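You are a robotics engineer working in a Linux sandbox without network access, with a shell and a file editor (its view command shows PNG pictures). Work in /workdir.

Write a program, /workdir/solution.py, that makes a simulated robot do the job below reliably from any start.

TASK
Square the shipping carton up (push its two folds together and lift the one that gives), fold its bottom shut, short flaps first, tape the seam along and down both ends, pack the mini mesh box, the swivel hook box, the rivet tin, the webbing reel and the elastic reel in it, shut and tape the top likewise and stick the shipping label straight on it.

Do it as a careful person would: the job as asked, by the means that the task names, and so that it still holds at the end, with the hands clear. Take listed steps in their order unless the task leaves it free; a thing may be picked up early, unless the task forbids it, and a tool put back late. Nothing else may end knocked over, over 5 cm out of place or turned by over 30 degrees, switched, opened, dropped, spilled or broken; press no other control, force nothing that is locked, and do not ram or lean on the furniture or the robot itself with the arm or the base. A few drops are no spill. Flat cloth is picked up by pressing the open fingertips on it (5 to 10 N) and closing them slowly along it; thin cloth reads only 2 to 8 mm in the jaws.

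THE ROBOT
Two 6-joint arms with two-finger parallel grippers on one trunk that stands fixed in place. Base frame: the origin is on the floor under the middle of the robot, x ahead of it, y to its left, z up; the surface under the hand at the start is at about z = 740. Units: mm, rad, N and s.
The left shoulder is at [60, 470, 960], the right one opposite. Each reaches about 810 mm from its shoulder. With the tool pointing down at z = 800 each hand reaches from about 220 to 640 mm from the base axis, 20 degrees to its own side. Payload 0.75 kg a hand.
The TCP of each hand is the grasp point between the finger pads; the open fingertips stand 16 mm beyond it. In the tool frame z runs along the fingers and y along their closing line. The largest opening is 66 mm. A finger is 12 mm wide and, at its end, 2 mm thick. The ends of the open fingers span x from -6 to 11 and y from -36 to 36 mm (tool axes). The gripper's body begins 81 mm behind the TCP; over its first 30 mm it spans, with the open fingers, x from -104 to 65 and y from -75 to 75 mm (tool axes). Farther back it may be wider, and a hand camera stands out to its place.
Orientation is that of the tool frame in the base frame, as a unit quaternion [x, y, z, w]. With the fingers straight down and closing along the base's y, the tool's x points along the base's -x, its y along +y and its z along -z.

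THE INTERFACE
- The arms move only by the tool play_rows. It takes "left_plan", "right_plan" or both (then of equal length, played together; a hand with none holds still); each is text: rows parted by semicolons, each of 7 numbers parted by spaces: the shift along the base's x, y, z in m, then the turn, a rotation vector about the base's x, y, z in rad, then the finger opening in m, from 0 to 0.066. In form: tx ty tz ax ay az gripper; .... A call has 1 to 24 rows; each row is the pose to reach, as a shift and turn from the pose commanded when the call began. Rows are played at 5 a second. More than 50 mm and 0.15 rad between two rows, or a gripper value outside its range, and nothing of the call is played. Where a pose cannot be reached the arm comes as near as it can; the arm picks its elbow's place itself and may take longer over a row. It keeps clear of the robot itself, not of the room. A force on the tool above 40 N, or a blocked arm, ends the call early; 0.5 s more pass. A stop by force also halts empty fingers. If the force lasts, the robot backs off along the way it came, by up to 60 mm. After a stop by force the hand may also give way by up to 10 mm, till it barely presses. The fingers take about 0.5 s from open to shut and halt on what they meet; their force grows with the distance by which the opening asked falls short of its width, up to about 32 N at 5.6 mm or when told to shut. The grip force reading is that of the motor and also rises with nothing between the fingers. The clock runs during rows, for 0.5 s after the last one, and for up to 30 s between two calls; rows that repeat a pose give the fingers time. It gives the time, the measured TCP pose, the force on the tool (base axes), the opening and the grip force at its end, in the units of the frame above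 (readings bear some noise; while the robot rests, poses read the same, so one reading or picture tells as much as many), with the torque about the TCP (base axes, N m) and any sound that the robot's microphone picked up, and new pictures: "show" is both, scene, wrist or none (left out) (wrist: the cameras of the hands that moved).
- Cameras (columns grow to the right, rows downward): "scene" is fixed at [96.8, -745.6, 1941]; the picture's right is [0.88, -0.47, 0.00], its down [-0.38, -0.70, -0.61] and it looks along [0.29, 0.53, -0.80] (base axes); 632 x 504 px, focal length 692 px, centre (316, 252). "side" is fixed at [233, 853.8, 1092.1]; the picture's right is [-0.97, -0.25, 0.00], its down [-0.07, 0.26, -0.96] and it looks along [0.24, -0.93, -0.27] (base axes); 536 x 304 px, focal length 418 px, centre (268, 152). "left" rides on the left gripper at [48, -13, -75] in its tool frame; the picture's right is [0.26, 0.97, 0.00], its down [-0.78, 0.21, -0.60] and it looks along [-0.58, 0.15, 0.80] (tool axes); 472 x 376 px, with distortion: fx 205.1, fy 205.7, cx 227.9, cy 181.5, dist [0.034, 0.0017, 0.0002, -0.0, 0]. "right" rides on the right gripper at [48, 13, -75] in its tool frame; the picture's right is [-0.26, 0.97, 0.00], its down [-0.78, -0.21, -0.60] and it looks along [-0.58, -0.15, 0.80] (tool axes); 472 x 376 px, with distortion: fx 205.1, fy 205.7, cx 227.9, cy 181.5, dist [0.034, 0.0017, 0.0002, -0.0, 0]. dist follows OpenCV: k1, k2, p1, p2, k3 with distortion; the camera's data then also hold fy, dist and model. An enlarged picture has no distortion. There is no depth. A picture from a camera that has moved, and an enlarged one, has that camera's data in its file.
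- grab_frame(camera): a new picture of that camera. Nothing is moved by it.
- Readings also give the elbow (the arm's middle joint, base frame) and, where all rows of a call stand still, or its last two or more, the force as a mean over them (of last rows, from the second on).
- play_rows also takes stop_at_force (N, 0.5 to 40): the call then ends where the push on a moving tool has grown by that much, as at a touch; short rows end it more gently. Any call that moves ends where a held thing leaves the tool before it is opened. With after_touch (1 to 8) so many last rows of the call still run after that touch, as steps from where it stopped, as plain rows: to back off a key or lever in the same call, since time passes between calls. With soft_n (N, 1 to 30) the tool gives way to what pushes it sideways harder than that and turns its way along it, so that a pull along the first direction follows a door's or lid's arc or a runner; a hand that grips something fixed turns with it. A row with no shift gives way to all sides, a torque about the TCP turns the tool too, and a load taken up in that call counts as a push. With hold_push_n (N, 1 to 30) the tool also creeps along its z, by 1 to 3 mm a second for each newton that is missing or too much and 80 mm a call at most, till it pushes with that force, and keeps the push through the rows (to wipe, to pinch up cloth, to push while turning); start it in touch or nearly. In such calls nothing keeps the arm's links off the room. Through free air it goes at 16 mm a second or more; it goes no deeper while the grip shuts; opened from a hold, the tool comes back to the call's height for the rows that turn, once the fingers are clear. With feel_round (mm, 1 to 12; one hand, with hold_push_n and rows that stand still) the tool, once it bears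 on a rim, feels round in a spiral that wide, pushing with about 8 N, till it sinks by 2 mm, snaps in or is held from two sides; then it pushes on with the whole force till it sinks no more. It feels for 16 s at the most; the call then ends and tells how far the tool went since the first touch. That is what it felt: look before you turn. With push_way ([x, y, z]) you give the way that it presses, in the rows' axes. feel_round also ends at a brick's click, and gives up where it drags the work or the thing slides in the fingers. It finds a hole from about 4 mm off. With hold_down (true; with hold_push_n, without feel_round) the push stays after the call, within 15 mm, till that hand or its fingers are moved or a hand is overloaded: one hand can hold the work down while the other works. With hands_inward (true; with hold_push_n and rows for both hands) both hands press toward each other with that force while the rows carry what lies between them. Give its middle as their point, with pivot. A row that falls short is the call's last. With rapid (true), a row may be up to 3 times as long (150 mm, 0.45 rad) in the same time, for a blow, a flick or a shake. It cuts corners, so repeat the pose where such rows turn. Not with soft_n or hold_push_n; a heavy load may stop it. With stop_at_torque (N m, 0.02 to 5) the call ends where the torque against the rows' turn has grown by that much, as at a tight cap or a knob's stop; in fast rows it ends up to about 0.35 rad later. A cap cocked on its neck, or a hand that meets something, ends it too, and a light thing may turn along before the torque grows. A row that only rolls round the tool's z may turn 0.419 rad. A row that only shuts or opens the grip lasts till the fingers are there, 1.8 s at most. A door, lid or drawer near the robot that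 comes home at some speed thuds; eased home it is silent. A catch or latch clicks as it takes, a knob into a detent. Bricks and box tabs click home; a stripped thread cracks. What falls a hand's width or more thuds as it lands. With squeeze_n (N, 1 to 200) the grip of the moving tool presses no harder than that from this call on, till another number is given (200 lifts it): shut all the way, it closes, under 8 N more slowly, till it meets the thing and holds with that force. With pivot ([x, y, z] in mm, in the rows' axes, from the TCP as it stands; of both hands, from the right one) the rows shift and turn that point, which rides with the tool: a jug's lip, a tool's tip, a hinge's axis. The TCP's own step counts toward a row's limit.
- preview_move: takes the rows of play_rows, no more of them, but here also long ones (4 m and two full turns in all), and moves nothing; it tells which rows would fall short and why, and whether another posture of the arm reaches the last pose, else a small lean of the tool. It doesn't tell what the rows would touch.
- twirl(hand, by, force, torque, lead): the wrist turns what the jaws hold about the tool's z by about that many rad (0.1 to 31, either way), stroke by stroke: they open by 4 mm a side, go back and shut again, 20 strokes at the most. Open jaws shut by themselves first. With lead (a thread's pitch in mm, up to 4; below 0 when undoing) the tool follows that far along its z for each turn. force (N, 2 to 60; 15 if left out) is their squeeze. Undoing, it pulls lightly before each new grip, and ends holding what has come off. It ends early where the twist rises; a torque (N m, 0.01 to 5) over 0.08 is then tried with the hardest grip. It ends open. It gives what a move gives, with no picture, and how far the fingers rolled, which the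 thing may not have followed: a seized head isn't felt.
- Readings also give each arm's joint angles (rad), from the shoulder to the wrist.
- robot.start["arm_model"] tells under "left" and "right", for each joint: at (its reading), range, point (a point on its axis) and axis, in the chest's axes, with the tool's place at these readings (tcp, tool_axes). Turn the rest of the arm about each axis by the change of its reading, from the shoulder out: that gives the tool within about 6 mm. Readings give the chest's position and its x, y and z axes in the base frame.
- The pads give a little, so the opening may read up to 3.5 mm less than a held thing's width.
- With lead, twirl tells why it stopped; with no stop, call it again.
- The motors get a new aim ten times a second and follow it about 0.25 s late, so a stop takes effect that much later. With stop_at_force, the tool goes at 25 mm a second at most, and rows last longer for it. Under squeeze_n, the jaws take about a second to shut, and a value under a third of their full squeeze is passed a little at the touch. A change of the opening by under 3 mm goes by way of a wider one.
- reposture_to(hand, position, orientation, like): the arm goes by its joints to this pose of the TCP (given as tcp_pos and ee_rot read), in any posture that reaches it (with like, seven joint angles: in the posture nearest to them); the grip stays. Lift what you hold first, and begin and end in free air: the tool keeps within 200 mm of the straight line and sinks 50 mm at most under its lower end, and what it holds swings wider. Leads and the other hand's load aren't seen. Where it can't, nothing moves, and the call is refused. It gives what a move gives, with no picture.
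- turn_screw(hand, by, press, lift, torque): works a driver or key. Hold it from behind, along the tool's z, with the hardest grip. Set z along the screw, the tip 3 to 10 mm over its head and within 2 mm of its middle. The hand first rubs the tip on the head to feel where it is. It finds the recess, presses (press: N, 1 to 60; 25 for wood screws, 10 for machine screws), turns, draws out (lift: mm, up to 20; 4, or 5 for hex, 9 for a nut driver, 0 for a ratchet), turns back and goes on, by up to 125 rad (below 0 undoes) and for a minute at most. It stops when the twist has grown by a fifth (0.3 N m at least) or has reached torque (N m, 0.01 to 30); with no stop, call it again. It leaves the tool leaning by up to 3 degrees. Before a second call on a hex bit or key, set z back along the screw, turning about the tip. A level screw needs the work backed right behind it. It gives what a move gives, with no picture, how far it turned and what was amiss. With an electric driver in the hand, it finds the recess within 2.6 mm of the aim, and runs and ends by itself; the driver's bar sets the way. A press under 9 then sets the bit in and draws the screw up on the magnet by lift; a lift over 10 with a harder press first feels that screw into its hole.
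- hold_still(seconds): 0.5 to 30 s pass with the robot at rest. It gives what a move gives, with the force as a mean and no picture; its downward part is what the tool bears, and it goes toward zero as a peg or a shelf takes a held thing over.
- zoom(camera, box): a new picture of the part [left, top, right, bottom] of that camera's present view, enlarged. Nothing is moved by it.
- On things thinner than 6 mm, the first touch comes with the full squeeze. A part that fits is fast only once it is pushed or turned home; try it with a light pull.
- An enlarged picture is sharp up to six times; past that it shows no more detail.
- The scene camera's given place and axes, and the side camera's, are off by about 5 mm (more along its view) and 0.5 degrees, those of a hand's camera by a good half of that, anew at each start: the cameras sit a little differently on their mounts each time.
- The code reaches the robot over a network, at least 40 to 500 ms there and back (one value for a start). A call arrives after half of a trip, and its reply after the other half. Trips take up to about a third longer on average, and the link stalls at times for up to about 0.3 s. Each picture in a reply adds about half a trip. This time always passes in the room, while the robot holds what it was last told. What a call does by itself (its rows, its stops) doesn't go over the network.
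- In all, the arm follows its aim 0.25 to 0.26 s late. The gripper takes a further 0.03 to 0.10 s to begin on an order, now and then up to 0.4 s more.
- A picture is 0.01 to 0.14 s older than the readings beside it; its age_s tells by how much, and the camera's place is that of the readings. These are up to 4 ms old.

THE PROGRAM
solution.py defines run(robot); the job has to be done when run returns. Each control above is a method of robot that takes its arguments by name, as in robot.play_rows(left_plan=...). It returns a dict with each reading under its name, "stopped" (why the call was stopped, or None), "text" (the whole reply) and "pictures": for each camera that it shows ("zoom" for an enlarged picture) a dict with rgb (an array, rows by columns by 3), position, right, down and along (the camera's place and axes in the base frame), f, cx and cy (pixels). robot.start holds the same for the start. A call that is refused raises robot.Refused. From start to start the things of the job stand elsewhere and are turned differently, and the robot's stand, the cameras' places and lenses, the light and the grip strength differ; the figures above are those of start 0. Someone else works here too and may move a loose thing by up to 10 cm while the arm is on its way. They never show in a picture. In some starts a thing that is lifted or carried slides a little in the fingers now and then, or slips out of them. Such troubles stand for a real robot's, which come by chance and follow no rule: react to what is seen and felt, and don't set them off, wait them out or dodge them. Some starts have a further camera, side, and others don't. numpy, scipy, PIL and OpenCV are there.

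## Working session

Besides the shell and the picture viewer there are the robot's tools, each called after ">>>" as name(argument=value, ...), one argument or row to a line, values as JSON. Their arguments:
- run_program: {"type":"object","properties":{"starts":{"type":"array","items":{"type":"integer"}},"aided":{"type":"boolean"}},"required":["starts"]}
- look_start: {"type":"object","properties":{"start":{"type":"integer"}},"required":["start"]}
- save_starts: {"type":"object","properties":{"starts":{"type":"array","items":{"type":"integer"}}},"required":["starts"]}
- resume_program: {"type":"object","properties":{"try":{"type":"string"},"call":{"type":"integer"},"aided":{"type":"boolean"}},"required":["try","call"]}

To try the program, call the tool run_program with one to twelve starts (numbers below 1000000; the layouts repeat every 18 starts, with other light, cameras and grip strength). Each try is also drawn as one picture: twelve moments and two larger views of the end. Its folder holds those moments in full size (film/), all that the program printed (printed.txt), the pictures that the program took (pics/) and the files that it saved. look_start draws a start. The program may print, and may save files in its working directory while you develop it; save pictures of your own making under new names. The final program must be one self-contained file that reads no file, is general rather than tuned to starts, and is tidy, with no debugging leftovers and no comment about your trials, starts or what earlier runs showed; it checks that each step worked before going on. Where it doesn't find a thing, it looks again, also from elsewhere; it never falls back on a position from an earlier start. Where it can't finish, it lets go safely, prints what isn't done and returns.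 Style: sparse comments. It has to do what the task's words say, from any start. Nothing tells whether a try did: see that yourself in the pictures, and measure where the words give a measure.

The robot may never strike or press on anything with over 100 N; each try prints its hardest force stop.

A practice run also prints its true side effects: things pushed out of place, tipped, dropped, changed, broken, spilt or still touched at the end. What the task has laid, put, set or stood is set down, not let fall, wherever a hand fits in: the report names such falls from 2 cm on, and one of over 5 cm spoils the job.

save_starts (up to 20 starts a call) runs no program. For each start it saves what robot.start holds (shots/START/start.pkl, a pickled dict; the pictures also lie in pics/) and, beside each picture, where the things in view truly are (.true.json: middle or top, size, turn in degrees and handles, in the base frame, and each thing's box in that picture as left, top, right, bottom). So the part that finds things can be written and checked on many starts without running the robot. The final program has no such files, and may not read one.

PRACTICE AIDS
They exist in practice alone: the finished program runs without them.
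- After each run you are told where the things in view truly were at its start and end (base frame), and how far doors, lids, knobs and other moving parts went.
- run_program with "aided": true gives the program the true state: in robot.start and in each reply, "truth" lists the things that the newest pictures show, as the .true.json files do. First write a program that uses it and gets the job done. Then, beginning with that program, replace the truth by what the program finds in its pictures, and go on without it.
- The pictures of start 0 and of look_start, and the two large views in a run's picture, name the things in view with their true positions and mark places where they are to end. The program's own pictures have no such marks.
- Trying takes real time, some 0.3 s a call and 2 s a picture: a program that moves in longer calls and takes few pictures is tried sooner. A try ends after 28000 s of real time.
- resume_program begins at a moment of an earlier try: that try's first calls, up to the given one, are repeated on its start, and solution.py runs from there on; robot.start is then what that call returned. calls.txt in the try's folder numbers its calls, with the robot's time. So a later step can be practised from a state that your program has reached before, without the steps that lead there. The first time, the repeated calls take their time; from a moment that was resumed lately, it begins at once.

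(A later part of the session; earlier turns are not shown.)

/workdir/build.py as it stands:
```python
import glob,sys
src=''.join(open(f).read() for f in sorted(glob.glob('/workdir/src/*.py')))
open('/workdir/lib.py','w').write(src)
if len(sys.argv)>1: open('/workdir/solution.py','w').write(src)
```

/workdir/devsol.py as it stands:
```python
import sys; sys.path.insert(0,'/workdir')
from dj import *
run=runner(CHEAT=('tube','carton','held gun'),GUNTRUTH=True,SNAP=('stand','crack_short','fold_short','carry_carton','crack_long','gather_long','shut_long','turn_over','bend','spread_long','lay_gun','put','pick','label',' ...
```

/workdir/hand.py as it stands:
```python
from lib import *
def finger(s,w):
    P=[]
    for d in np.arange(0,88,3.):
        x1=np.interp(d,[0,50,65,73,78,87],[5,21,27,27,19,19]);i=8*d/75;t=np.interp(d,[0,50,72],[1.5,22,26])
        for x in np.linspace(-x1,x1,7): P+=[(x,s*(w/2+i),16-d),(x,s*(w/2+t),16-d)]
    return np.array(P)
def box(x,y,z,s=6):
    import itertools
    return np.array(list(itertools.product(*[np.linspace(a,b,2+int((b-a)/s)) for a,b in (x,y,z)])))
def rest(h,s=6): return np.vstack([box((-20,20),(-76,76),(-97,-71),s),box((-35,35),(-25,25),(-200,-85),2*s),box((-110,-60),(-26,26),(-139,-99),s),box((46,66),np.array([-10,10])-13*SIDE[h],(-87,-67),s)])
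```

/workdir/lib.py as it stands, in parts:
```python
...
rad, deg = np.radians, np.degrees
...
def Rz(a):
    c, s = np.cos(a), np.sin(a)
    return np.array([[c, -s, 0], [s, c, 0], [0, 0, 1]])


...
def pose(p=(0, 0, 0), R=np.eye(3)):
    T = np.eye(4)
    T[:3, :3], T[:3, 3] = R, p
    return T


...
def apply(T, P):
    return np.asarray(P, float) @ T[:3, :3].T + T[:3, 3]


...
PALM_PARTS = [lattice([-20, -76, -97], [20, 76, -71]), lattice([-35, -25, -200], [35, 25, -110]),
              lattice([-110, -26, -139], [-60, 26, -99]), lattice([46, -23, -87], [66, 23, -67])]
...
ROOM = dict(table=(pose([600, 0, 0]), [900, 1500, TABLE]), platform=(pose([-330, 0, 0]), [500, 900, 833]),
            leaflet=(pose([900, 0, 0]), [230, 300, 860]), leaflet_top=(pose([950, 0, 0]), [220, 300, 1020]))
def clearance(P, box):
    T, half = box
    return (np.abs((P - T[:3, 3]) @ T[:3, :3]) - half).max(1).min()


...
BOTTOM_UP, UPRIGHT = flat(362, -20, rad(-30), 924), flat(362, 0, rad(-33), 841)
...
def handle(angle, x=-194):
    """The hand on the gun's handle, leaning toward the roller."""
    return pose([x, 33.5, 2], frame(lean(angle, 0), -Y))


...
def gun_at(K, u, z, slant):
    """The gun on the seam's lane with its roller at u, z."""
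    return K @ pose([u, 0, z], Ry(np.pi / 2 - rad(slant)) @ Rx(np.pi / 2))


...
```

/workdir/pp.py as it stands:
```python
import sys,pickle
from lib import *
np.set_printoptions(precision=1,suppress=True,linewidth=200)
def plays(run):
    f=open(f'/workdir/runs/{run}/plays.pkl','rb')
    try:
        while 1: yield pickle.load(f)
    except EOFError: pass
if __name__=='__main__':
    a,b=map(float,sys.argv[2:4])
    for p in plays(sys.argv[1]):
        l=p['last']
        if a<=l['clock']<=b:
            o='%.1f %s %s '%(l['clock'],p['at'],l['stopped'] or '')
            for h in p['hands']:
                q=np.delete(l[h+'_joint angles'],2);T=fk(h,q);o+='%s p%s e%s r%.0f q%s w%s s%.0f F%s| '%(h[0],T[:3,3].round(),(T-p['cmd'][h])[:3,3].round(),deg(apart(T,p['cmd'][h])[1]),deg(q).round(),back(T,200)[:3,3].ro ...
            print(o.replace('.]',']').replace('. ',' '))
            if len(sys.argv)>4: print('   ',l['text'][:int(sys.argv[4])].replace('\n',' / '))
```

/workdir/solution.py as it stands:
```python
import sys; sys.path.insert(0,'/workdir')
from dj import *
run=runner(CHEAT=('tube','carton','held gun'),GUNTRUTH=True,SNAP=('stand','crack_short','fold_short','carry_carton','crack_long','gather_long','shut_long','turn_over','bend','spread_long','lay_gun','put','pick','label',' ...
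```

```bash
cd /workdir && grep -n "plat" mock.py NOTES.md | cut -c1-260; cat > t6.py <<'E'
from lib import *
np.set_printoptions(precision=0,suppress=True)
for a in (28,33,37,42,46):
    for sl in (45,48,51):
        T=gun_at(UPRIGHT,-136,-52,sl)@pose(handle(a,-203)[:3,3],Rz(rad(6))@handle(a)[:3,:3]);o=''
        for i,P in enumerate(PALM_PARTS):
            P=apply(T,P);o+=' %d:%s'%(clearance(P,ROOM['platform']),P[P[:,2].argmin()])
        G=apply(gun_at(UPRIGHT,-136,-52,sl),[[-285,20,0]])
        print(a,sl,o,'handle end',G)
E
python3 t6.py
```

```text
mock.py:26:            w[h[0]+'st']=max(w.get(h[0]+'st',0),stretch(h,fk(h,s.q[h])));P=B[h][0];w[h[0]+'plat']=min(w.get(h[0]+'plat',999),np.maximum(P[:,0]-170,P[:,2]-833).min())
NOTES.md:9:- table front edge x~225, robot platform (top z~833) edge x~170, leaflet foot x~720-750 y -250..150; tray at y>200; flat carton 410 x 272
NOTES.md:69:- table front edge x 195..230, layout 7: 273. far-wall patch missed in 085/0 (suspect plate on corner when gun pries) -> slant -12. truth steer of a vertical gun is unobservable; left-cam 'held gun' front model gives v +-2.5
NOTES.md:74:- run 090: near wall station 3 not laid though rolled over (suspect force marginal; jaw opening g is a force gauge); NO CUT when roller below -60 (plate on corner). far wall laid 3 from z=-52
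28 45  74:[ 57. 110. 907.] 116:[ 58.  60. 950.] 165:[ 36. 139. 999.] 88:[103.  59. 921.] handle end [[  91.  176. 1005.]]
28 48  64:[ 52. 113. 897.] 108:[ 51.  64. 942.] 154:[ 27. 145. 987.] 82:[ 97.  62. 915.] handle end [[ 82. 182. 995.]]
28 51  54:[ 47. 116. 888.] 100:[ 44.  68. 933.] 142:[ 18. 150. 975.] 75:[ 91.  66. 909.] handle end [[ 73. 188. 984.]]
33 45  77:[ 54. 114. 911.] 123:[ 53.  66. 956.] 168:[  37.  148. 1002.] 93:[ 96.  60. 926.] handle end [[  91.  176. 1005.]]
33 48  68:[ 48. 117. 901.] 114:[ 45.  70. 947.] 156:[ 28. 154. 990.] 87:[ 90.  64. 920.] handle end [[ 82. 182. 995.]]
33 51  57:[ 44. 120. 891.] 105:[ 39.  75. 938.] 144:[ 20. 160. 978.] 80:[ 85.  68. 913.] handle end [[ 73. 188. 984.]]
37 45  81:[ 51. 117. 914.] 127:[ 49.  71. 961.] 170:[  39.  156. 1004.] 97:[ 91.  62. 931.] handle end [[  91.  176. 1005.]]
37 48  70:[ 46. 121. 904.] 118:[ 42.  76. 952.] 158:[ 30. 162. 992.] 90:[ 85.  66. 924.] handle end [[ 82. 182. 995.]]
37 51  60:[ 41. 124. 894.] 109:[ 35.  80. 943.] 146:[ 21. 168. 980.] 83:[ 80.  70. 917.] handle end [[ 73. 188. 984.]]
42 45  84:[ 49. 122. 918.] 133:[ 45.  78. 967.] 172:[  42.  165. 1006.] 102:[ 86.  65. 936.] handle end [[  91.  176. 1005.]]
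42 48  74:[ 43. 126. 907.] 124:[ 37.  83. 957.] 160:[ 33. 171. 994.] 95:[ 79.  69. 929.] handle end [[ 82. 182. 995.]]
42 51  63:[ 39. 129. 897.] 114:[ 30.  88. 948.] 148:[ 24. 177. 981.] 88:[ 74.  73. 921.] handle end [[ 73. 188. 984.]]
46 45  87:[ 47. 126. 921.] 138:[ 42.  84. 971.] 174:[  45.  173. 1007.] 106:[ 81.  68. 940.] handle end [[  91.  176. 1005.]]
46 48  77:[ 42. 130. 910.] 128:[ 34.  89. 962.] 162:[ 36. 179. 995.] 99:[ 75.  72. 933.] handle end [[ 82. 182. 995.]]
46 51  66:[ 37. 133. 899.] 118:[ 27.  94. 952.] 149:[ 27. 185. 982.] 91:[ 69.  76. 925.] handle end [[ 73. 188. 984.]]
```

```bash
cd /workdir && sed -i "s/CHEAT=('tube','carton','held gun')/CHEAT=()/; s/'put','pick',//" devsol.py && cat devsol.py && cp devsol.py solution.py && python3 build.py
```

```text
import sys; sys.path.insert(0,'/workdir')
from dj import *
run=runner(CHEAT=(),GUNTRUTH=True,SNAP=('stand','crack_short','fold_short','carry_carton','crack_long','gather_long','shut_long','turn_over','bend','spread_long','lay_gun','label','take_label'))
```

>>> run_program(
  starts=[26,29,32,33,34,35,19,21,30,31,5,25],
  aided=true,
)

```text
start 26: the program ran to its end; ended at 1623 s after 1018 calls; force stops 0; side effects: none; picture: runs/093_start26/film.png
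truly, at the start (base frame, mm): shipping carton middle [452.0, 128.0, 742.0], turned -118.0 degrees; mini mesh box middle [483.0, 398.0, 762.0], turned 93.0 degrees; shipping carton inside top [413.0, 149.0, 828.0], turned -118.0 degrees; swivel hook box middle [570.0, 357.0, 757.0], turned 93.0 degrees; rivet tin middle [565.0, 459.0, 756.0], turned 93.0 degrees; webbing reel middle [658.0, 357.0, 759.0], turned 93.0 degrees; elastic reel middle [653.0, 457.0, 765.0], turned 93.0 degrees; shipping label middle [644.0, -300.0, 815.0], turned -93.0 degrees; shipping carton back wall middle [371.0, -22.0, 752.0], turned to 178.0 degrees (shut 90.0, open 0.0); shipping carton back bottom flap middle [288.0, 23.0, 752.0], turned to 0.0 degrees (shut 90.0, open 0.0); shipping carton right wall middle [354.0, -53.0, 745.0], turned to 2.0 degrees (shut 90.0, open 0.0); shipping carton right bottom flap middle [275.0, -10.0, 745.0], turned to -0.0 degrees (shut 90.0, open 0.0); shipping carton back top flap middle [453.0, -66.0, 752.0], turned to 0.0 degrees (shut 90.0, open 0.0); shipping carton right top flap middle [433.0, -95.0, 745.0], turned to -0.0 degrees (shut 90.0, open 0.0); shipping carton front bottom flap middle [369.0, 173.0, 742.0], turned to 0.0 degrees (shut 90.0, open 0.0); shipping carton left wall middle [469.0, 159.0, 749.0], turned to 2.0 degrees (shut 90.0, open 0.0)
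truly, at the end (base frame, mm): shipping carton middle [303.0, -74.0, 792.0], turned 145.0 degrees; mini mesh box middle [351.0, -1.0, 761.0], turned 53.0 degrees; shipping carton inside top [353.0, -3.0, 748.0], turned 145.0 degrees; swivel hook box middle [273.0, 35.0, 760.0], turned 58.0 degrees; rivet tin middle [420.0, -58.0, 759.0], turned -31.0 degrees; webbing reel middle [334.0, -28.0, 794.0], turned -13.0 degrees; elastic reel middle [370.0, 18.0, 800.0], turned -37.0 degrees; shipping label middle [324.0, -39.0, 845.0], turned 55.0 degrees; blue tape gun middle [393.0, -285.0, 769.0], turned 35.0 degrees; shipping carton right top flap middle [288.0, 43.0, 839.0], turned to 89.9 degrees (shut 90.0, open 0.0); shipping carton back top flap middle [376.0, 34.0, 843.0], turned to 90.1 degrees (shut 90.0, open 0.0); shipping carton back wall middle [401.0, 70.0, 792.0], turned to 90.9 degrees (shut 90.0, open 0.0); shipping carton left top flap middle [416.0, -48.0, 839.0], turned to 89.9 degrees (shut 90.0, open 0.0); shipping carton front top flap middle [328.0, -39.0, 843.0], turned to 90.2 degrees (shut 90.0, open 0.0); picking tray middle [571.0, 403.0, 746.0], turned 94.0 degrees; shipping carton right wall middle [252.0, 67.0, 792.0], turned to 89.1 degrees (shut 90.0, open 0.0)
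truly, parts that move: shipping carton back wall turns from 90 (shut) to 0 (open) degrees: 178 at the start, 45 to 178 on the way, 90.9 at the end; shipping carton back bottom flap turns from 90 (shut) to 0 (open) degrees: 0 at the start, -1.4 to 90.3 on the way, 90 at the end; shipping carton right wall turns from 90 (shut) to 0 (open) degrees: 2 at the start, 2 to 135 on the way, 89.1 at the end; shipping carton right bottom flap turns from 90 (shut) to 0 (open) degrees: -0 at the start, -0 to 142.5 on the way, 89.7 at the end; shipping carton back top flap turns from 90 (shut) to 0 (open) degrees: 0 at the start, -77.1 to 90.3 on the way, 90.1 at the end; shipping carton right top flap turns from 90 (shut) to 0 (open) degrees: -0 at the start, -0 to 139.3 on the way, 89.9 at the end; shipping carton front bottom flap turns from 90 (shut) to 0 (open) degrees: 0 at the start, -1 to 90.3 on the way, 90 at the end; shipping carton left wall turns from 90 (shut) to 0 (open) degrees: 2 at the start, 2 to 135 on the way, 89.1 at the end

start 29: the program ran to its end; ended at 551 s after 353 calls; force stops 1, the hardest at 43 N; side effects: picking tray was pushed out of place; picture: runs/093_start29/film.png
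truly, at the start (base frame, mm): shipping carton middle [464.0, 30.0, 742.0], turned -93.0 degrees; mini mesh box middle [734.0, 326.0, 762.0], turned -110.0 degrees; shipping carton inside top [419.0, 32.0, 828.0], turned -93.0 degrees; swivel hook box middle [669.0, 398.0, 757.0], turned -110.0 degrees; rivet tin middle [634.0, 302.0, 756.0], turned -110.0 degrees; webbing reel middle [589.0, 432.0, 759.0], turned -110.0 degrees; elastic reel middle [555.0, 338.0, 765.0], turned -110.0 degrees; shipping label middle [672.0, -344.0, 815.0], turned -126.0 degrees; navy mesh sample middle [359.0, 705.0, 757.0]; shipping carton back bottom flap middle [360.0, -134.0, 752.0], turned to 0.0 degrees (shut 90.0, open 0.0); shipping carton front bottom flap middle [370.0, 35.0, 742.0], turned to 0.0 degrees (shut 90.0, open 0.0); shipping carton right bottom flap middle [362.0, -170.0, 745.0], turned to -0.0 degrees (shut 90.0, open 0.0); shipping carton left bottom flap middle [376.0, 70.0, 749.0], turned to 0.0 degrees (shut 90.0, open 0.0); shipping carton back wall middle [454.0, -140.0, 752.0], turned to 178.0 degrees (shut 90.0, open 0.0); shipping carton left wall middle [465.0, 65.0, 749.0], turned to 2.0 degrees (shut 90.0, open 0.0); shipping carton back top flap middle [548.0, -145.0, 752.0], turned to 0.0 degrees (shut 90.0, open 0.0)
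truly, at the end (base frame, mm): shipping carton middle [467.0, -109.0, 876.0], turned -70.0 degrees; mini mesh box middle [588.0, 392.0, 762.0], turned -109.0 degrees; shipping carton inside top [548.0, -79.0, 921.0], turned -70.0 degrees; swivel hook box middle [523.0, 462.0, 757.0], turned -109.0 degrees; rivet tin middle [489.0, 366.0, 756.0], turned -109.0 degrees; webbing reel middle [442.0, 496.0, 759.0], turned -109.0 degrees; elastic reel middle [409.0, 401.0, 765.0], turned -109.0 degrees; shipping label middle [672.0, -344.0, 815.0], turned -126.0 degrees; blue tape gun middle [410.0, -334.0, 769.0], turned 19.0 degrees; shipping carton front bottom flap middle [468.0, -108.0, 970.0], turned to 1.4 degrees (shut 90.0, open 0.0); shipping carton right bottom flap middle [585.0, -176.0, 960.0], turned to 30.9 degrees (shut 90.0, open 0.0); shipping carton right wall middle [592.0, -198.0, 876.0], turned to 86.7 degrees (shut 90.0, open 0.0); picking tray middle [503.0, 422.0, 746.0], turned -109.0 degrees; shipping carton front top flap middle [466.0, -109.0, 783.0], turned to -1.0 degrees (shut 90.0, open 0.0); shipping carton left bottom flap middle [508.0, 31.0, 966.0], turned to -0.0 degrees (shut 90.0, open 0.0); shipping carton right top flap middle [592.0, -198.0, 787.0], turned to -0.5 degrees (shut 90.0, open 0.0)
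truly, parts that move: shipping carton back bottom flap turns from 90 (shut) to 0 (open) degrees: 0 at the start, -5.6 to 0 on the way, -1.4 at the end; shipping carton front bottom flap turns from 90 (shut) to 0 (open) degrees: 0 at the start, 0 to 5 on the way, 1.4 at the end; shipping carton right bottom flap turns from 90 (shut) to 0 (open) degrees: -0 at the start, -0 to 65.4 on the way, 30.9 at the end; shipping carton left bottom flap turns from 90 (shut) to 0 (open) degrees: 0 at the start, 0 to 0 on the way, -0 at the end; shipping carton back wall turns from 90 (shut) to 0 (open) degrees: 178 at the start, 45 to 178 on the way, 93.3 at the end; shipping carton left wall turns from 90 (shut) to 0 (open) degrees: 2 at the start, 2 to 135 on the way, 86.7 at the end; shipping carton back top flap turns from 90 (shut) to 0 (open) degrees: 0 at the start, -0.7 to 1.7 on the way, 1.7 at the end; shipping carton left top flap turns from 90 (shut) to 0 (open) degrees: 0 at the start, 0 to 0 on the way, 0 at the end

start 32: the program ran to its end; ended at 470 s after 297 calls; force stops 0; side effects: picking tray was pushed out of place; picture: runs/093_start32/film.png
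truly, at the start (base frame, mm): shipping carton middle [484.0, 63.0, 742.0], turned -95.0 degrees; mini mesh box middle [679.0, 328.0, 762.0], turned -102.0 degrees; shipping carton inside top [440.0, 67.0, 828.0], turned -95.0 degrees; swivel hook box middle [606.0, 390.0, 757.0], turned -102.0 degrees; rivet tin middle [584.0, 291.0, 756.0], turned -102.0 degrees; webbing reel middle [522.0, 414.0, 759.0], turned -102.0 degrees; elastic reel middle [501.0, 316.0, 765.0], turned -102.0 degrees; shipping label middle [672.0, -373.0, 815.0], turned -72.0 degrees; shipping carton back bottom flap middle [376.0, -97.0, 752.0], turned to 0.0 degrees (shut 90.0, open 0.0); shipping carton right bottom flap middle [377.0, -133.0, 745.0], turned to -0.0 degrees (shut 90.0, open 0.0); shipping carton back wall middle [469.0, -106.0, 752.0], turned to 178.0 degrees (shut 90.0, open 0.0); shipping carton front bottom flap middle [391.0, 72.0, 742.0], turned to 0.0 degrees (shut 90.0, open 0.0); shipping carton left bottom flap middle [398.0, 106.0, 749.0], turned to 0.0 degrees (shut 90.0, open 0.0); shipping carton left wall middle [488.0, 98.0, 749.0], turned to 2.0 degrees (shut 90.0, open 0.0); shipping carton back top flap middle [563.0, -114.0, 752.0], turned to 0.0 degrees (shut 90.0, open 0.0); picking tray middle [591.0, 347.0, 746.0], turned -102.0 degrees
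truly, at the end (base frame, mm): shipping carton middle [298.0, -77.0, 876.0], turned -33.0 degrees; mini mesh box middle [595.0, 413.0, 762.0], turned -102.0 degrees; shipping carton inside top [345.0, -5.0, 921.0], turned -33.0 degrees; swivel hook box middle [522.0, 475.0, 757.0], turned -102.0 degrees; rivet tin middle [500.0, 376.0, 756.0], turned -102.0 degrees; webbing reel middle [438.0, 499.0, 759.0], turned -102.0 degrees; elastic reel middle [416.0, 401.0, 765.0], turned -102.0 degrees; shipping label middle [672.0, -373.0, 815.0], turned -72.0 degrees; blue tape gun middle [440.0, -308.0, 769.0], turned 21.0 degrees; shipping carton front bottom flap middle [317.0, -49.0, 953.0], turned to 53.4 degrees (shut 90.0, open 0.0); shipping carton back bottom flap middle [380.0, 35.0, 953.0], turned to 53.3 degrees (shut 90.0, open 0.0); shipping carton back wall middle [399.0, 64.0, 876.0], turned to 92.3 degrees (shut 90.0, open 0.0); shipping carton right bottom flap middle [415.0, -49.0, 924.0], turned to 89.2 degrees (shut 90.0, open 0.0); shipping carton right wall middle [450.0, -74.0, 876.0], turned to 87.7 degrees (shut 90.0, open 0.0); shipping carton left bottom flap middle [282.0, 35.0, 924.0], turned to 89.4 degrees (shut 90.0, open 0.0); picking tray middle [507.0, 432.0, 746.0], turned -102.0 degrees
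truly, parts that move: shipping carton back bottom flap turns from 90 (shut) to 0 (open) degrees: 0 at the start, -1.5 to 90.1 on the way, 53.3 at the end; shipping carton right bottom flap turns from 90 (shut) to 0 (open) degrees: -0 at the start, -0 to 143.8 on the way, 89.2 at the end; shipping carton back wall turns from 90 (shut) to 0 (open) degrees: 178 at the start, 45 to 178 on the way, 92.3 at the end; shipping carton front bottom flap turns from 90 (shut) to 0 (open) degrees: 0 at the start, -1.4 to 90.3 on the way, 53.4 at the end; shipping carton left bottom flap turns from 90 (shut) to 0 (open) degrees: 0 at the start, 0 to 145.5 on the way, 89.4 at the end; shipping carton left wall turns from 90 (shut) to 0 (open) degrees: 2 at the start, 2 to 135 on the way, 87.7 at the end; shipping carton back top flap turns from 90 (shut) to 0 (open) degrees: 0 at the start, -1.2 to 1.6 on the way, -1.2 at the end; shipping carton left top flap turns from 90 (shut) to 0 (open) degrees: 0 at the start, 0 to 0 on the way, 0 at the end

start 33: the program ran to its end; ended at 1338 s after 958 calls; force stops 0; side effects: none; picture: runs/093_start33/film.png
truly, at the start (base frame, mm): shipping carton middle [453.0, 130.0, 742.0], turned -98.0 degrees; mini mesh box middle [563.0, 517.0, 762.0], turned 0.0 degrees; shipping carton inside top [409.0, 136.0, 828.0], turned -98.0 degrees; swivel hook box middle [518.0, 432.0, 757.0], turned 0.0 degrees; rivet tin middle [620.0, 432.0, 756.0], turned 0.0 degrees; webbing reel middle [513.0, 345.0, 759.0], turned 0.0 degrees; elastic reel middle [613.0, 345.0, 765.0], turned 0.0 degrees; shipping label middle [696.0, -312.0, 815.0], turned -97.0 degrees; shipping carton back bottom flap middle [338.0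, -26.0, 752.0], turned to 0.0 degrees (shut 90.0, open 0.0); shipping carton right bottom flap middle [337.0, -61.0, 745.0], turned to -0.0 degrees (shut 90.0, open 0.0); shipping carton back wall middle [431.0, -38.0, 752.0], turned to 178.0 degrees (shut 90.0, open 0.0); shipping carton front bottom flap middle [360.0, 143.0, 742.0], turned to 0.0 degrees (shut 90.0, open 0.0); shipping carton back top flap middle [524.0, -51.0, 752.0], turned to 0.0 degrees (shut 90.0, open 0.0); shipping carton left bottom flap middle [369.0, 177.0, 749.0], turned to 0.0 degrees (shut 90.0, open 0.0); shipping carton left wall middle [458.0, 165.0, 749.0], turned to 2.0 degrees (shut 90.0, open 0.0); shipping carton front top flap middle [546.0, 118.0, 742.0], turned to 0.0 degrees (shut 90.0, open 0.0)
truly, at the end (base frame, mm): shipping carton middle [301.0, -66.0, 792.0], turned 146.0 degrees; mini mesh box middle [351.0, 10.0, 761.0], turned -126.0 degrees; shipping carton inside top [350.0, 5.0, 748.0], turned 146.0 degrees; swivel hook box middle [270.0, 46.0, 760.0], turned -121.0 degrees; rivet tin middle [419.0, -51.0, 759.0], turned -122.0 degrees; webbing reel middle [335.0, -24.0, 794.0], turned -125.0 degrees; elastic reel middle [368.0, 31.0, 800.0], turned -125.0 degrees; shipping label middle [320.0, -29.0, 845.0], turned 56.0 degrees; blue tape gun middle [400.0, -279.0, 769.0], turned 0.0 degrees; shipping carton back top flap middle [373.0, 43.0, 843.0], turned to 90.1 degrees (shut 90.0, open 0.0); shipping carton right top flap middle [284.0, 51.0, 839.0], turned to 89.9 degrees (shut 90.0, open 0.0); shipping carton back wall middle [397.0, 78.0, 792.0], turned to 90.8 degrees (shut 90.0, open 0.0); shipping carton left top flap middle [414.0, -39.0, 839.0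], turned to 89.9 degrees (shut 90.0, open 0.0); shipping carton front top flap middle [325.0, -31.0, 843.0], turned to 90.2 degrees (shut 90.0, open 0.0); picking tray middle [569.0, 431.0, 746.0], turned 0.0 degrees; shipping carton right wall middle [248.0, 75.0, 792.0], turned to 89.2 degrees (shut 90.0, open 0.0)
truly, parts that move: shipping carton back bottom flap turns from 90 (shut) to 0 (open) degrees: 0 at the start, -1.4 to 90.3 on the way, 90 at the end; shipping carton right bottom flap turns from 90 (shut) to 0 (open) degrees: -0 at the start, -0 to 142.6 on the way, 89.7 at the end; shipping carton back wall turns from 90 (shut) to 0 (open) degrees: 178 at the start, 45 to 178 on the way, 90.8 at the end; shipping carton front bottom flap turns from 90 (shut) to 0 (open) degrees: 0 at the start, -1.4 to 90.3 on the way, 90 at the end; shipping carton back top flap turns from 90 (shut) to 0 (open) degrees: 0 at the start, -75 to 90.3 on the way, 90.1 at the end; shipping carton left bottom flap turns from 90 (shut) to 0 (open) degrees: 0 at the start, 0 to 145.9 on the way, 89.7 at the end; shipping carton left wall turns from 90 (shut) to 0 (open) degrees: 2 at the start, 2 to 135 on the way, 89.2 at the end; shipping carton front top flap turns from 90 (shut) to 0 (open) degrees: 0 at the start, -75.6 to 90.3 on the way, 90.2 at the end

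start 34: the program ran to its end; ended at 1299 s after 818 calls; force stops 0; side effects: picking tray was pushed out of place; picture: runs/093_start34/film.png
truly, at the start (base frame, mm): shipping carton middle [477.0, -42.0, 742.0], turned -83.0 degrees; mini mesh box middle [524.0, 330.0, 762.0], turned -2.0 degrees; shipping carton inside top [433.0, -47.0, 828.0], turned -83.0 degrees; swivel hook box middle [476.0, 247.0, 757.0], turned -2.0 degrees; rivet tin middle [578.0, 243.0, 756.0], turned -2.0 degrees; webbing reel middle [468.0, 160.0, 759.0], turned -2.0 degrees; elastic reel middle [568.0, 157.0, 765.0], turned -2.0 degrees; shipping label middle [709.0, -440.0, 815.0], turned -115.0 degrees; shipping carton back bottom flap middle [405.0, -222.0, 752.0], turned to 0.0 degrees (shut 90.0, open 0.0); shipping carton right bottom flap middle [413.0, -256.0, 745.0], turned to -0.0 degrees (shut 90.0, open 0.0); shipping carton back wall middle [498.0, -210.0, 752.0], turned to 178.0 degrees (shut 90.0, open 0.0); shipping carton front bottom flap middle [384.0, -53.0, 742.0], turned to 0.0 degrees (shut 90.0, open 0.0); shipping carton left bottom flap middle [384.0, -18.0, 749.0], turned to 0.0 degrees (shut 90.0, open 0.0); shipping carton left wall middle [473.0, -7.0, 749.0], turned to 2.0 degrees (shut 90.0, open 0.0); picking tray middle [521.0, 240.0, 746.0], turned -2.0 degrees; shipping carton back top flap middle [591.0, -199.0, 752.0], turned to 0.0 degrees (shut 90.0, open 0.0)
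truly, at the end (base frame, mm): shipping carton middle [289.0, -67.0, 792.0], turned 145.0 degrees; mini mesh box middle [340.0, 1.0, 761.0], turned -127.0 degrees; shipping carton inside top [338.0, 4.0, 748.0], turned 145.0 degrees; swivel hook box middle [262.0, 36.0, 760.0], turned -121.0 degrees; rivet tin middle [402.0, -55.0, 759.0], turned -130.0 degrees; webbing reel middle [320.0, -25.0, 794.0], turned -103.0 degrees; elastic reel middle [357.0, 24.0, 800.0], turned -102.0 degrees; shipping label middle [709.0, -440.0, 815.0], turned -115.0 degrees; picking tray middle [511.0, 376.0, 746.0], turned -3.0 degrees; shipping carton back top flap middle [367.0, 49.0, 869.0], turned to 52.7 degrees (shut 90.0, open 0.0); shipping carton front top flap middle [309.0, -39.0, 869.0], turned to 53.4 degrees (shut 90.0, open 0.0); shipping carton right top flap middle [273.0, 50.0, 841.0], turned to 88.0 degrees (shut 90.0, open 0.0); shipping carton back wall middle [386.0, 77.0, 792.0], turned to 90.7 degrees (shut 90.0, open 0.0); shipping carton left top flap middle [402.0, -40.0, 841.0], turned to 88.0 degrees (shut 90.0, open 0.0); shipping carton left wall middle [438.0, -65.0, 792.0], turned to 89.3 degrees (shut 90.0, open 0.0); shipping carton right wall middle [238.0, 74.0, 792.0], turned to 89.3 degrees (shut 90.0, open 0.0)
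truly, parts that move: shipping carton back bottom flap turns from 90 (shut) to 0 (open) degrees: 0 at the start, -1.5 to 90.3 on the way, 90 at the end; shipping carton right bottom flap turns from 90 (shut) to 0 (open) degrees: -0 at the start, -0 to 139.2 on the way, 89.7 at the end; shipping carton back wall turns from 90 (shut) to 0 (open) degrees: 178 at the start, 45 to 178 on the way, 90.7 at the end; shipping carton front bottom flap turns from 90 (shut) to 0 (open) degrees: 0 at the start, -1.4 to 90.3 on the way, 90 at the end; shipping carton left bottom flap turns from 90 (shut) to 0 (open) degrees: 0 at the start, 0 to 145.6 on the way, 89.7 at the end; shipping carton left wall turns from 90 (shut) to 0 (open) degrees: 2 at the start, 2 to 135.1 on the way, 89.3 at the end; shipping carton back top flap turns from 90 (shut) to 0 (open) degrees: 0 at the start, -76.1 to 89.3 on the way, 52.7 at the end; shipping carton left top flap turns from 90 (shut) to 0 (open) degrees: 0 at the start, 0 to 141.3 on the way, 88 at the end

start 35: the program ran to its end; ended at 1306 s after 902 calls; force stops 0; side effects: picking tray was pushed out of place; picture: runs/093_start35/film.png
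truly, at the start (base frame, mm): shipping carton middle [396.0, 5.0, 742.0], turned -87.0 degrees; mini mesh box middle [341.0, 398.0, 762.0], turned 13.0 degrees; shipping carton inside top [351.0, 2.0, 828.0], turned -87.0 degrees; swivel hook box middle [316.0, 305.0, 757.0], turned 13.0 degrees; rivet tin middle [415.0, 328.0, 756.0], turned 13.0 degrees; webbing reel middle [331.0, 219.0, 759.0], turned 13.0 degrees; elastic reel middle [428.0, 241.0, 765.0], turned 13.0 degrees; shipping label middle [649.0, -408.0, 815.0], turned -82.0 degrees; picking tray middle [361.0, 310.0, 746.0], turned 13.0 degrees; shipping carton left wall middle [394.0, 40.0, 749.0], turned to 2.0 degrees (shut 90.0, open 0.0); shipping carton left bottom flap middle [304.0, 35.0, 749.0], turned to 0.0 degrees (shut 90.0, open 0.0); shipping carton left top flap middle [484.0, 45.0, 749.0], turned to 0.0 degrees (shut 90.0, open 0.0); shipping carton front bottom flap middle [302.0, 0.0, 742.0], turned to 0.0 degrees (shut 90.0, open 0.0); shipping carton back bottom flap middle [311.0, -170.0, 752.0], turned to 0.0 degrees (shut 90.0, open 0.0); shipping carton front top flap middle [490.0, 10.0, 742.0], turned to 0.0 degrees (shut 90.0, open 0.0); shipping carton back wall middle [405.0, -165.0, 752.0], turned to 178.0 degrees (shut 90.0, open 0.0)
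truly, at the end (base frame, mm): shipping carton middle [315.0, -90.0, 792.0], turned 146.0 degrees; mini mesh box middle [352.0, -8.0, 763.0], turned -125.0 degrees; shipping carton inside top [364.0, -17.0, 748.0], turned 146.0 degrees; swivel hook box middle [287.0, 15.0, 760.0], turned -120.0 degrees; rivet tin middle [412.0, -62.0, 759.0], turned -99.0 degrees; webbing reel middle [337.0, -41.0, 796.0], turned -75.0 degrees; elastic reel middle [372.0, 12.0, 802.0], turned -101.0 degrees; shipping label middle [649.0, -408.0, 815.0], turned -82.0 degrees; blue tape gun middle [368.0, -342.0, 769.0], turned -27.0 degrees; picking tray middle [364.0, 405.0, 746.0], turned 14.0 degrees; shipping carton front top flap middle [339.0, -54.0, 843.0], turned to 90.2 degrees (shut 90.0, open 0.0); shipping carton left top flap middle [428.0, -61.0, 839.0], turned to 89.9 degrees (shut 90.0, open 0.0); shipping carton left wall middle [464.0, -85.0, 792.0], turned to 89.4 degrees (shut 90.0, open 0.0); shipping carton right top flap middle [298.0, 27.0, 839.0], turned to 89.9 degrees (shut 90.0, open 0.0); shipping carton back top flap middle [386.0, 20.0, 843.0], turned to 90.2 degrees (shut 90.0, open 0.0); shipping carton back wall middle [411.0, 56.0, 792.0], turned to 90.6 degrees (shut 90.0, open 0.0)
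truly, parts that move: shipping carton left wall turns from 90 (shut) to 0 (open) degrees: 2 at the start, 2 to 135 on the way, 89.4 at the end; shipping carton left bottom flap turns from 90 (shut) to 0 (open) degrees: 0 at the start, 0 to 146 on the way, 89.7 at the end; shipping carton left top flap turns from 90 (shut) to 0 (open) degrees: 0 at the start, 0 to 141 on the way, 89.9 at the end; shipping carton front bottom flap turns from 90 (shut) to 0 (open) degrees: 0 at the start, -1.2 to 90.3 on the way, 90 at the end; shipping carton back bottom flap turns from 90 (shut) to 0 (open) degrees: 0 at the start, -1.5 to 90.3 on the way, 90 at the end; shipping carton front top flap turns from 90 (shut) to 0 (open) degrees: 0 at the start, -74.6 to 90.3 on the way, 90.2 at the end; shipping carton back wall turns from 90 (shut) to 0 (open) degrees: 178 at the start, 45 to 178 on the way, 90.6 at the end; shipping carton back top flap turns from 90 (shut) to 0 (open) degrees: 0 at the start, -76 to 90.3 on the way, 90.2 at the end

start 19: the program ran to its end; ended at 455 s after 266 calls; force stops 3, the hardest at 48 N; side effects: picking tray was pushed out of place; picture: runs/093_start19/film.png
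truly, at the start (base frame, mm): shipping carton middle [426.0, 79.0, 742.0], turned -89.0 degrees; mini mesh box middle [742.0, 366.0, 762.0], turned -78.0 degrees; shipping carton inside top [382.0, 78.0, 828.0], turned -89.0 degrees; swivel hook box middle [650.0, 392.0, 757.0], turned -78.0 degrees; rivet tin middle [671.0, 292.0, 756.0], turned -78.0 degrees; webbing reel middle [564.0, 378.0, 759.0], turned -78.0 degrees; elastic reel middle [585.0, 281.0, 765.0], turned -78.0 degrees; shipping label middle [690.0, -325.0, 815.0], turned -92.0 degrees; shipping carton back bottom flap middle [336.0, -93.0, 752.0], turned to 0.0 degrees (shut 90.0, open 0.0); picking tray middle [654.0, 347.0, 746.0], turned -78.0 degrees; shipping carton right bottom flap middle [341.0, -128.0, 745.0], turned to -0.0 degrees (shut 90.0, open 0.0); shipping carton back wall middle [430.0, -91.0, 752.0], turned to 178.0 degrees (shut 90.0, open 0.0); shipping carton front bottom flap middle [333.0, 77.0, 742.0], turned to 0.0 degrees (shut 90.0, open 0.0); shipping carton right wall middle [431.0, -126.0, 745.0], turned to 2.0 degrees (shut 90.0, open 0.0); shipping carton left bottom flap middle [336.0, 112.0, 749.0], turned to 0.0 degrees (shut 90.0, open 0.0); shipping carton left wall middle [426.0, 114.0, 749.0], turned to 2.0 degrees (shut 90.0, open 0.0)
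truly, at the end (base frame, mm): shipping carton middle [329.0, 76.0, 876.0], turned -87.0 degrees; mini mesh box middle [581.0, 455.0, 762.0], turned -77.0 degrees; shipping carton inside top [415.0, 80.0, 921.0], turned -87.0 degrees; swivel hook box middle [488.0, 480.0, 757.0], turned -78.0 degrees; rivet tin middle [510.0, 380.0, 756.0], turned -78.0 degrees; webbing reel middle [402.0, 466.0, 759.0], turned -77.0 degrees; elastic reel middle [424.0, 368.0, 765.0], turned -77.0 degrees; shipping label middle [690.0, -325.0, 815.0], turned -92.0 degrees; shipping carton left bottom flap middle [410.0, 174.0, 959.0], turned to 34.4 degrees (shut 90.0, open 0.0); shipping carton left wall middle [410.0, 198.0, 876.0], turned to 87.8 degrees (shut 90.0, open 0.0); shipping carton front bottom flap middle [329.0, 76.0, 970.0], turned to -0.1 degrees (shut 90.0, open 0.0); blue tape gun middle [441.0, -306.0, 769.0], turned 10.0 degrees; shipping carton left top flap middle [410.0, 198.0, 787.0], turned to -0.0 degrees (shut 90.0, open 0.0); shipping carton back bottom flap middle [502.0, 78.0, 970.0], turned to 0.7 degrees (shut 90.0, open 0.0); picking tray middle [493.0, 435.0, 746.0], turned -78.0 degrees; shipping carton right wall middle [421.0, -45.0, 876.0], turned to 87.8 degrees (shut 90.0, open 0.0)
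truly, parts that move: shipping carton back bottom flap turns from 90 (shut) to 0 (open) degrees: 0 at the start, -4.7 to 1.9 on the way, 0.7 at the end; shipping carton right bottom flap turns from 90 (shut) to 0 (open) degrees: -0 at the start, -0.6 to 136.6 on the way, 81.9 at the end; shipping carton back wall turns from 90 (shut) to 0 (open) degrees: 178 at the start, 45 to 178 on the way, 92.2 at the end; shipping carton front bottom flap turns from 90 (shut) to 0 (open) degrees: 0 at the start, -4.7 to 1.8 on the way, -0.1 at the end; shipping carton right wall turns from 90 (shut) to 0 (open) degrees: 2 at the start, 2 to 135 on the way, 87.8 at the end; shipping carton left bottom flap turns from 90 (shut) to 0 (open) degrees: 0 at the start, -0.1 to 67.2 on the way, 34.4 at the end; shipping carton left wall turns from 90 (shut) to 0 (open) degrees: 2 at the start, 2 to 135 on the way, 87.8 at the end; shipping carton left top flap turns from 90 (shut) to 0 (open) degrees: 0 at the start, 0 to 0 on the way, -0 at the end

start 21: the program ran to its end; ended at 644 s after 430 calls; force stops 0; side effects: picking tray was pushed out of place; picture: runs/093_start21/film.png
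truly, at the start (base frame, mm): mini mesh box middle [550.0, 313.0, 762.0], turned 96.0 degrees; shipping carton inside top [445.0, 18.0, 828.0], turned -120.0 degrees; swivel hook box middle [639.0, 277.0, 757.0], turned 96.0 degrees; rivet tin middle [629.0, 379.0, 756.0], turned 96.0 degrees; webbing reel middle [726.0, 281.0, 759.0], turned 96.0 degrees; elastic reel middle [716.0, 381.0, 765.0], turned 96.0 degrees; shipping label middle [697.0, -387.0, 815.0], turned -78.0 degrees; shipping carton back bottom flap middle [319.0, -106.0, 752.0], turned to 0.0 degrees (shut 90.0, open 0.0); shipping carton right bottom flap middle [305.0, -138.0, 745.0], turned to -0.0 degrees (shut 90.0, open 0.0); navy mesh sample middle [359.0, 655.0, 757.0]; shipping carton back wall middle [400.0, -152.0, 752.0], turned to 178.0 degrees (shut 90.0, open 0.0); shipping carton right wall middle [383.0, -183.0, 745.0], turned to 2.0 degrees (shut 90.0, open 0.0); shipping carton front bottom flap middle [402.0, 42.0, 742.0], turned to 0.0 degrees (shut 90.0, open 0.0); shipping carton left bottom flap middle [423.0, 71.0, 749.0], turned to 0.0 degrees (shut 90.0, open 0.0); shipping carton back top flap middle [482.0, -198.0, 752.0], turned to 0.0 degrees (shut 90.0, open 0.0); shipping carton right top flap middle [461.0, -227.0, 745.0], turned to -0.0 degrees (shut 90.0, open 0.0)
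truly, at the end (base frame, mm): shipping carton middle [299.0, -73.0, 876.0], turned -36.0 degrees; mini mesh box middle [425.0, 355.0, 762.0], turned 96.0 degrees; shipping carton inside top [350.0, -2.0, 921.0], turned -36.0 degrees; swivel hook box middle [489.0, 337.0, 757.0], turned 96.0 degrees; rivet tin middle [478.0, 438.0, 756.0], turned 96.0 degrees; webbing reel middle [576.0, 341.0, 759.0], turned 96.0 degrees; elastic reel middle [565.0, 440.0, 765.0], turned 96.0 degrees; shipping label middle [697.0, -387.0, 815.0], turned -78.0 degrees; blue tape gun middle [431.0, -407.0, 769.0], turned 0.0 degrees; picking tray middle [489.0, 383.0, 746.0], turned 96.0 degrees; shipping carton back wall middle [405.0, 65.0, 876.0], turned to 92.2 degrees (shut 90.0, open 0.0); shipping carton right bottom flap middle [417.0, -49.0, 923.0], turned to 90.0 degrees (shut 90.0, open 0.0); shipping carton left bottom flap middle [287.0, 40.0, 923.0], turned to 90.0 degrees (shut 90.0, open 0.0); shipping carton front bottom flap middle [324.0, -38.0, 927.0], turned to 90.2 degrees (shut 90.0, open 0.0); shipping carton left wall middle [253.0, 67.0, 876.0], turned to 87.8 degrees (shut 90.0, open 0.0); shipping carton right wall middle [451.0, -75.0, 876.0], turned to 87.8 degrees (shut 90.0, open 0.0)
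truly, parts that move: shipping carton back bottom flap turns from 90 (shut) to 0 (open) degrees: 0 at the start, -1.5 to 90.3 on the way, 90.2 at the end; shipping carton right bottom flap turns from 90 (shut) to 0 (open) degrees: -0 at the start, -0 to 142.6 on the way, 90 at the end; shipping carton back wall turns from 90 (shut) to 0 (open) degrees: 178 at the start, 45 to 178 on the way, 92.2 at the end; shipping carton right wall turns from 90 (shut) to 0 (open) degrees: 2 at the start, 2 to 135 on the way, 87.8 at the end; shipping carton front bottom flap turns from 90 (shut) to 0 (open) degrees: 0 at the start, -1.4 to 90.3 on the way, 90.2 at the end; shipping carton left bottom flap turns from 90 (shut) to 0 (open) degrees: 0 at the start, 0 to 146.6 on the way, 90 at the end; shipping carton back top flap turns from 90 (shut) to 0 (open) degrees: 0 at the start, -1 to 1.5 on the way, 0.7 at the end; shipping carton right top flap turns from 90 (shut) to 0 (open) degrees: -0 at the start, -0 to -0 on the way, -0 at the end

start 30: the program ran to its end; ended at 1324 s after 945 calls; force stops 0; side effects: none; picture: runs/093_start30/film.png
truly, at the start (base frame, mm): shipping carton middle [395.0, 143.0, 742.0], turned -76.0 degrees; mini mesh box middle [673.0, 500.0, 762.0], turned 6.0 degrees; shipping carton inside top [352.0, 132.0, 828.0], turned -76.0 degrees; swivel hook box middle [637.0, 411.0, 757.0], turned 6.0 degrees; rivet tin middle [739.0, 421.0, 756.0], turned 6.0 degrees; webbing reel middle [641.0, 324.0, 759.0], turned 6.0 degrees; elastic reel middle [740.0, 334.0, 765.0], turned 6.0 degrees; shipping label middle [640.0, -303.0, 815.0], turned -93.0 degrees; shipping carton back bottom flap middle [346.0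, -45.0, 752.0], turned to 0.0 degrees (shut 90.0, open 0.0); shipping carton front bottom flap middle [304.0, 120.0, 742.0], turned to 0.0 degrees (shut 90.0, open 0.0); shipping carton right bottom flap middle [358.0, -78.0, 745.0], turned to -0.0 degrees (shut 90.0, open 0.0); shipping carton left bottom flap middle [299.0, 155.0, 749.0], turned to 0.0 degrees (shut 90.0, open 0.0); shipping carton back wall middle [437.0, -22.0, 752.0], turned to 178.0 degrees (shut 90.0, open 0.0); shipping carton right wall middle [445.0, -56.0, 745.0], turned to 2.0 degrees (shut 90.0, open 0.0); shipping carton left wall middle [386.0, 177.0, 749.0], turned to 2.0 degrees (shut 90.0, open 0.0); shipping carton back top flap middle [528.0, 1.0, 752.0], turned to 0.0 degrees (shut 90.0, open 0.0)
truly, at the end (base frame, mm): shipping carton middle [305.0, -77.0, 792.0], turned 145.0 degrees; mini mesh box middle [356.0, -7.0, 761.0], turned -126.0 degrees; shipping carton inside top [355.0, -6.0, 748.0], turned 145.0 degrees; swivel hook box middle [280.0, 28.0, 760.0], turned -121.0 degrees; rivet tin middle [414.0, -68.0, 759.0], turned -137.0 degrees; webbing reel middle [340.0, -32.0, 794.0], turned -104.0 degrees; elastic reel middle [374.0, 17.0, 800.0], turned -104.0 degrees; shipping label middle [328.0, -39.0, 845.0], turned 55.0 degrees; blue tape gun middle [415.0, -298.0, 769.0], turned -1.0 degrees; shipping carton left top flap middle [418.0, -51.0, 839.0], turned to 89.9 degrees (shut 90.0, open 0.0); shipping carton front top flap middle [330.0, -42.0, 843.0], turned to 90.1 degrees (shut 90.0, open 0.0); shipping carton right top flap middle [290.0, 40.0, 839.0], turned to 89.9 degrees (shut 90.0, open 0.0); shipping carton back top flap middle [379.0, 31.0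, 843.0], turned to 90.1 degrees (shut 90.0, open 0.0); shipping carton back wall middle [403.0, 66.0, 792.0], turned to 90.7 degrees (shut 90.0, open 0.0); shipping carton left wall middle [454.0, -76.0, 792.0], turned to 89.3 degrees (shut 90.0, open 0.0); shipping carton right wall middle [255.0, 65.0, 792.0], turned to 89.3 degrees (shut 90.0, open 0.0)
truly, parts that move: shipping carton back bottom flap turns from 90 (shut) to 0 (open) degrees: 0 at the start, -1.5 to 90.3 on the way, 90 at the end; shipping carton front bottom flap turns from 90 (shut) to 0 (open) degrees: 0 at the start, -1 to 90.3 on the way, 90 at the end; shipping carton right bottom flap turns from 90 (shut) to 0 (open) degrees: -0 at the start, -0 to 143.9 on the way, 89.7 at the end; shipping carton left bottom flap turns from 90 (shut) to 0 (open) degrees: 0 at the start, 0 to 145.9 on the way, 89.7 at the end; shipping carton back wall turns from 90 (shut) to 0 (open) degrees: 178 at the start, 45 to 178 on the way, 90.7 at the end; shipping carton right wall turns from 90 (shut) to 0 (open) degrees: 2 at the start, 2 to 135 on the way, 89.3 at the end; shipping carton left wall turns from 90 (shut) to 0 (open) degrees: 2 at the start, 2 to 135 on the way, 89.3 at the end; shipping carton back top flap turns from 90 (shut) to 0 (open) degrees: 0 at the start, -75.9 to 90.3 on the way, 90.1 at the end

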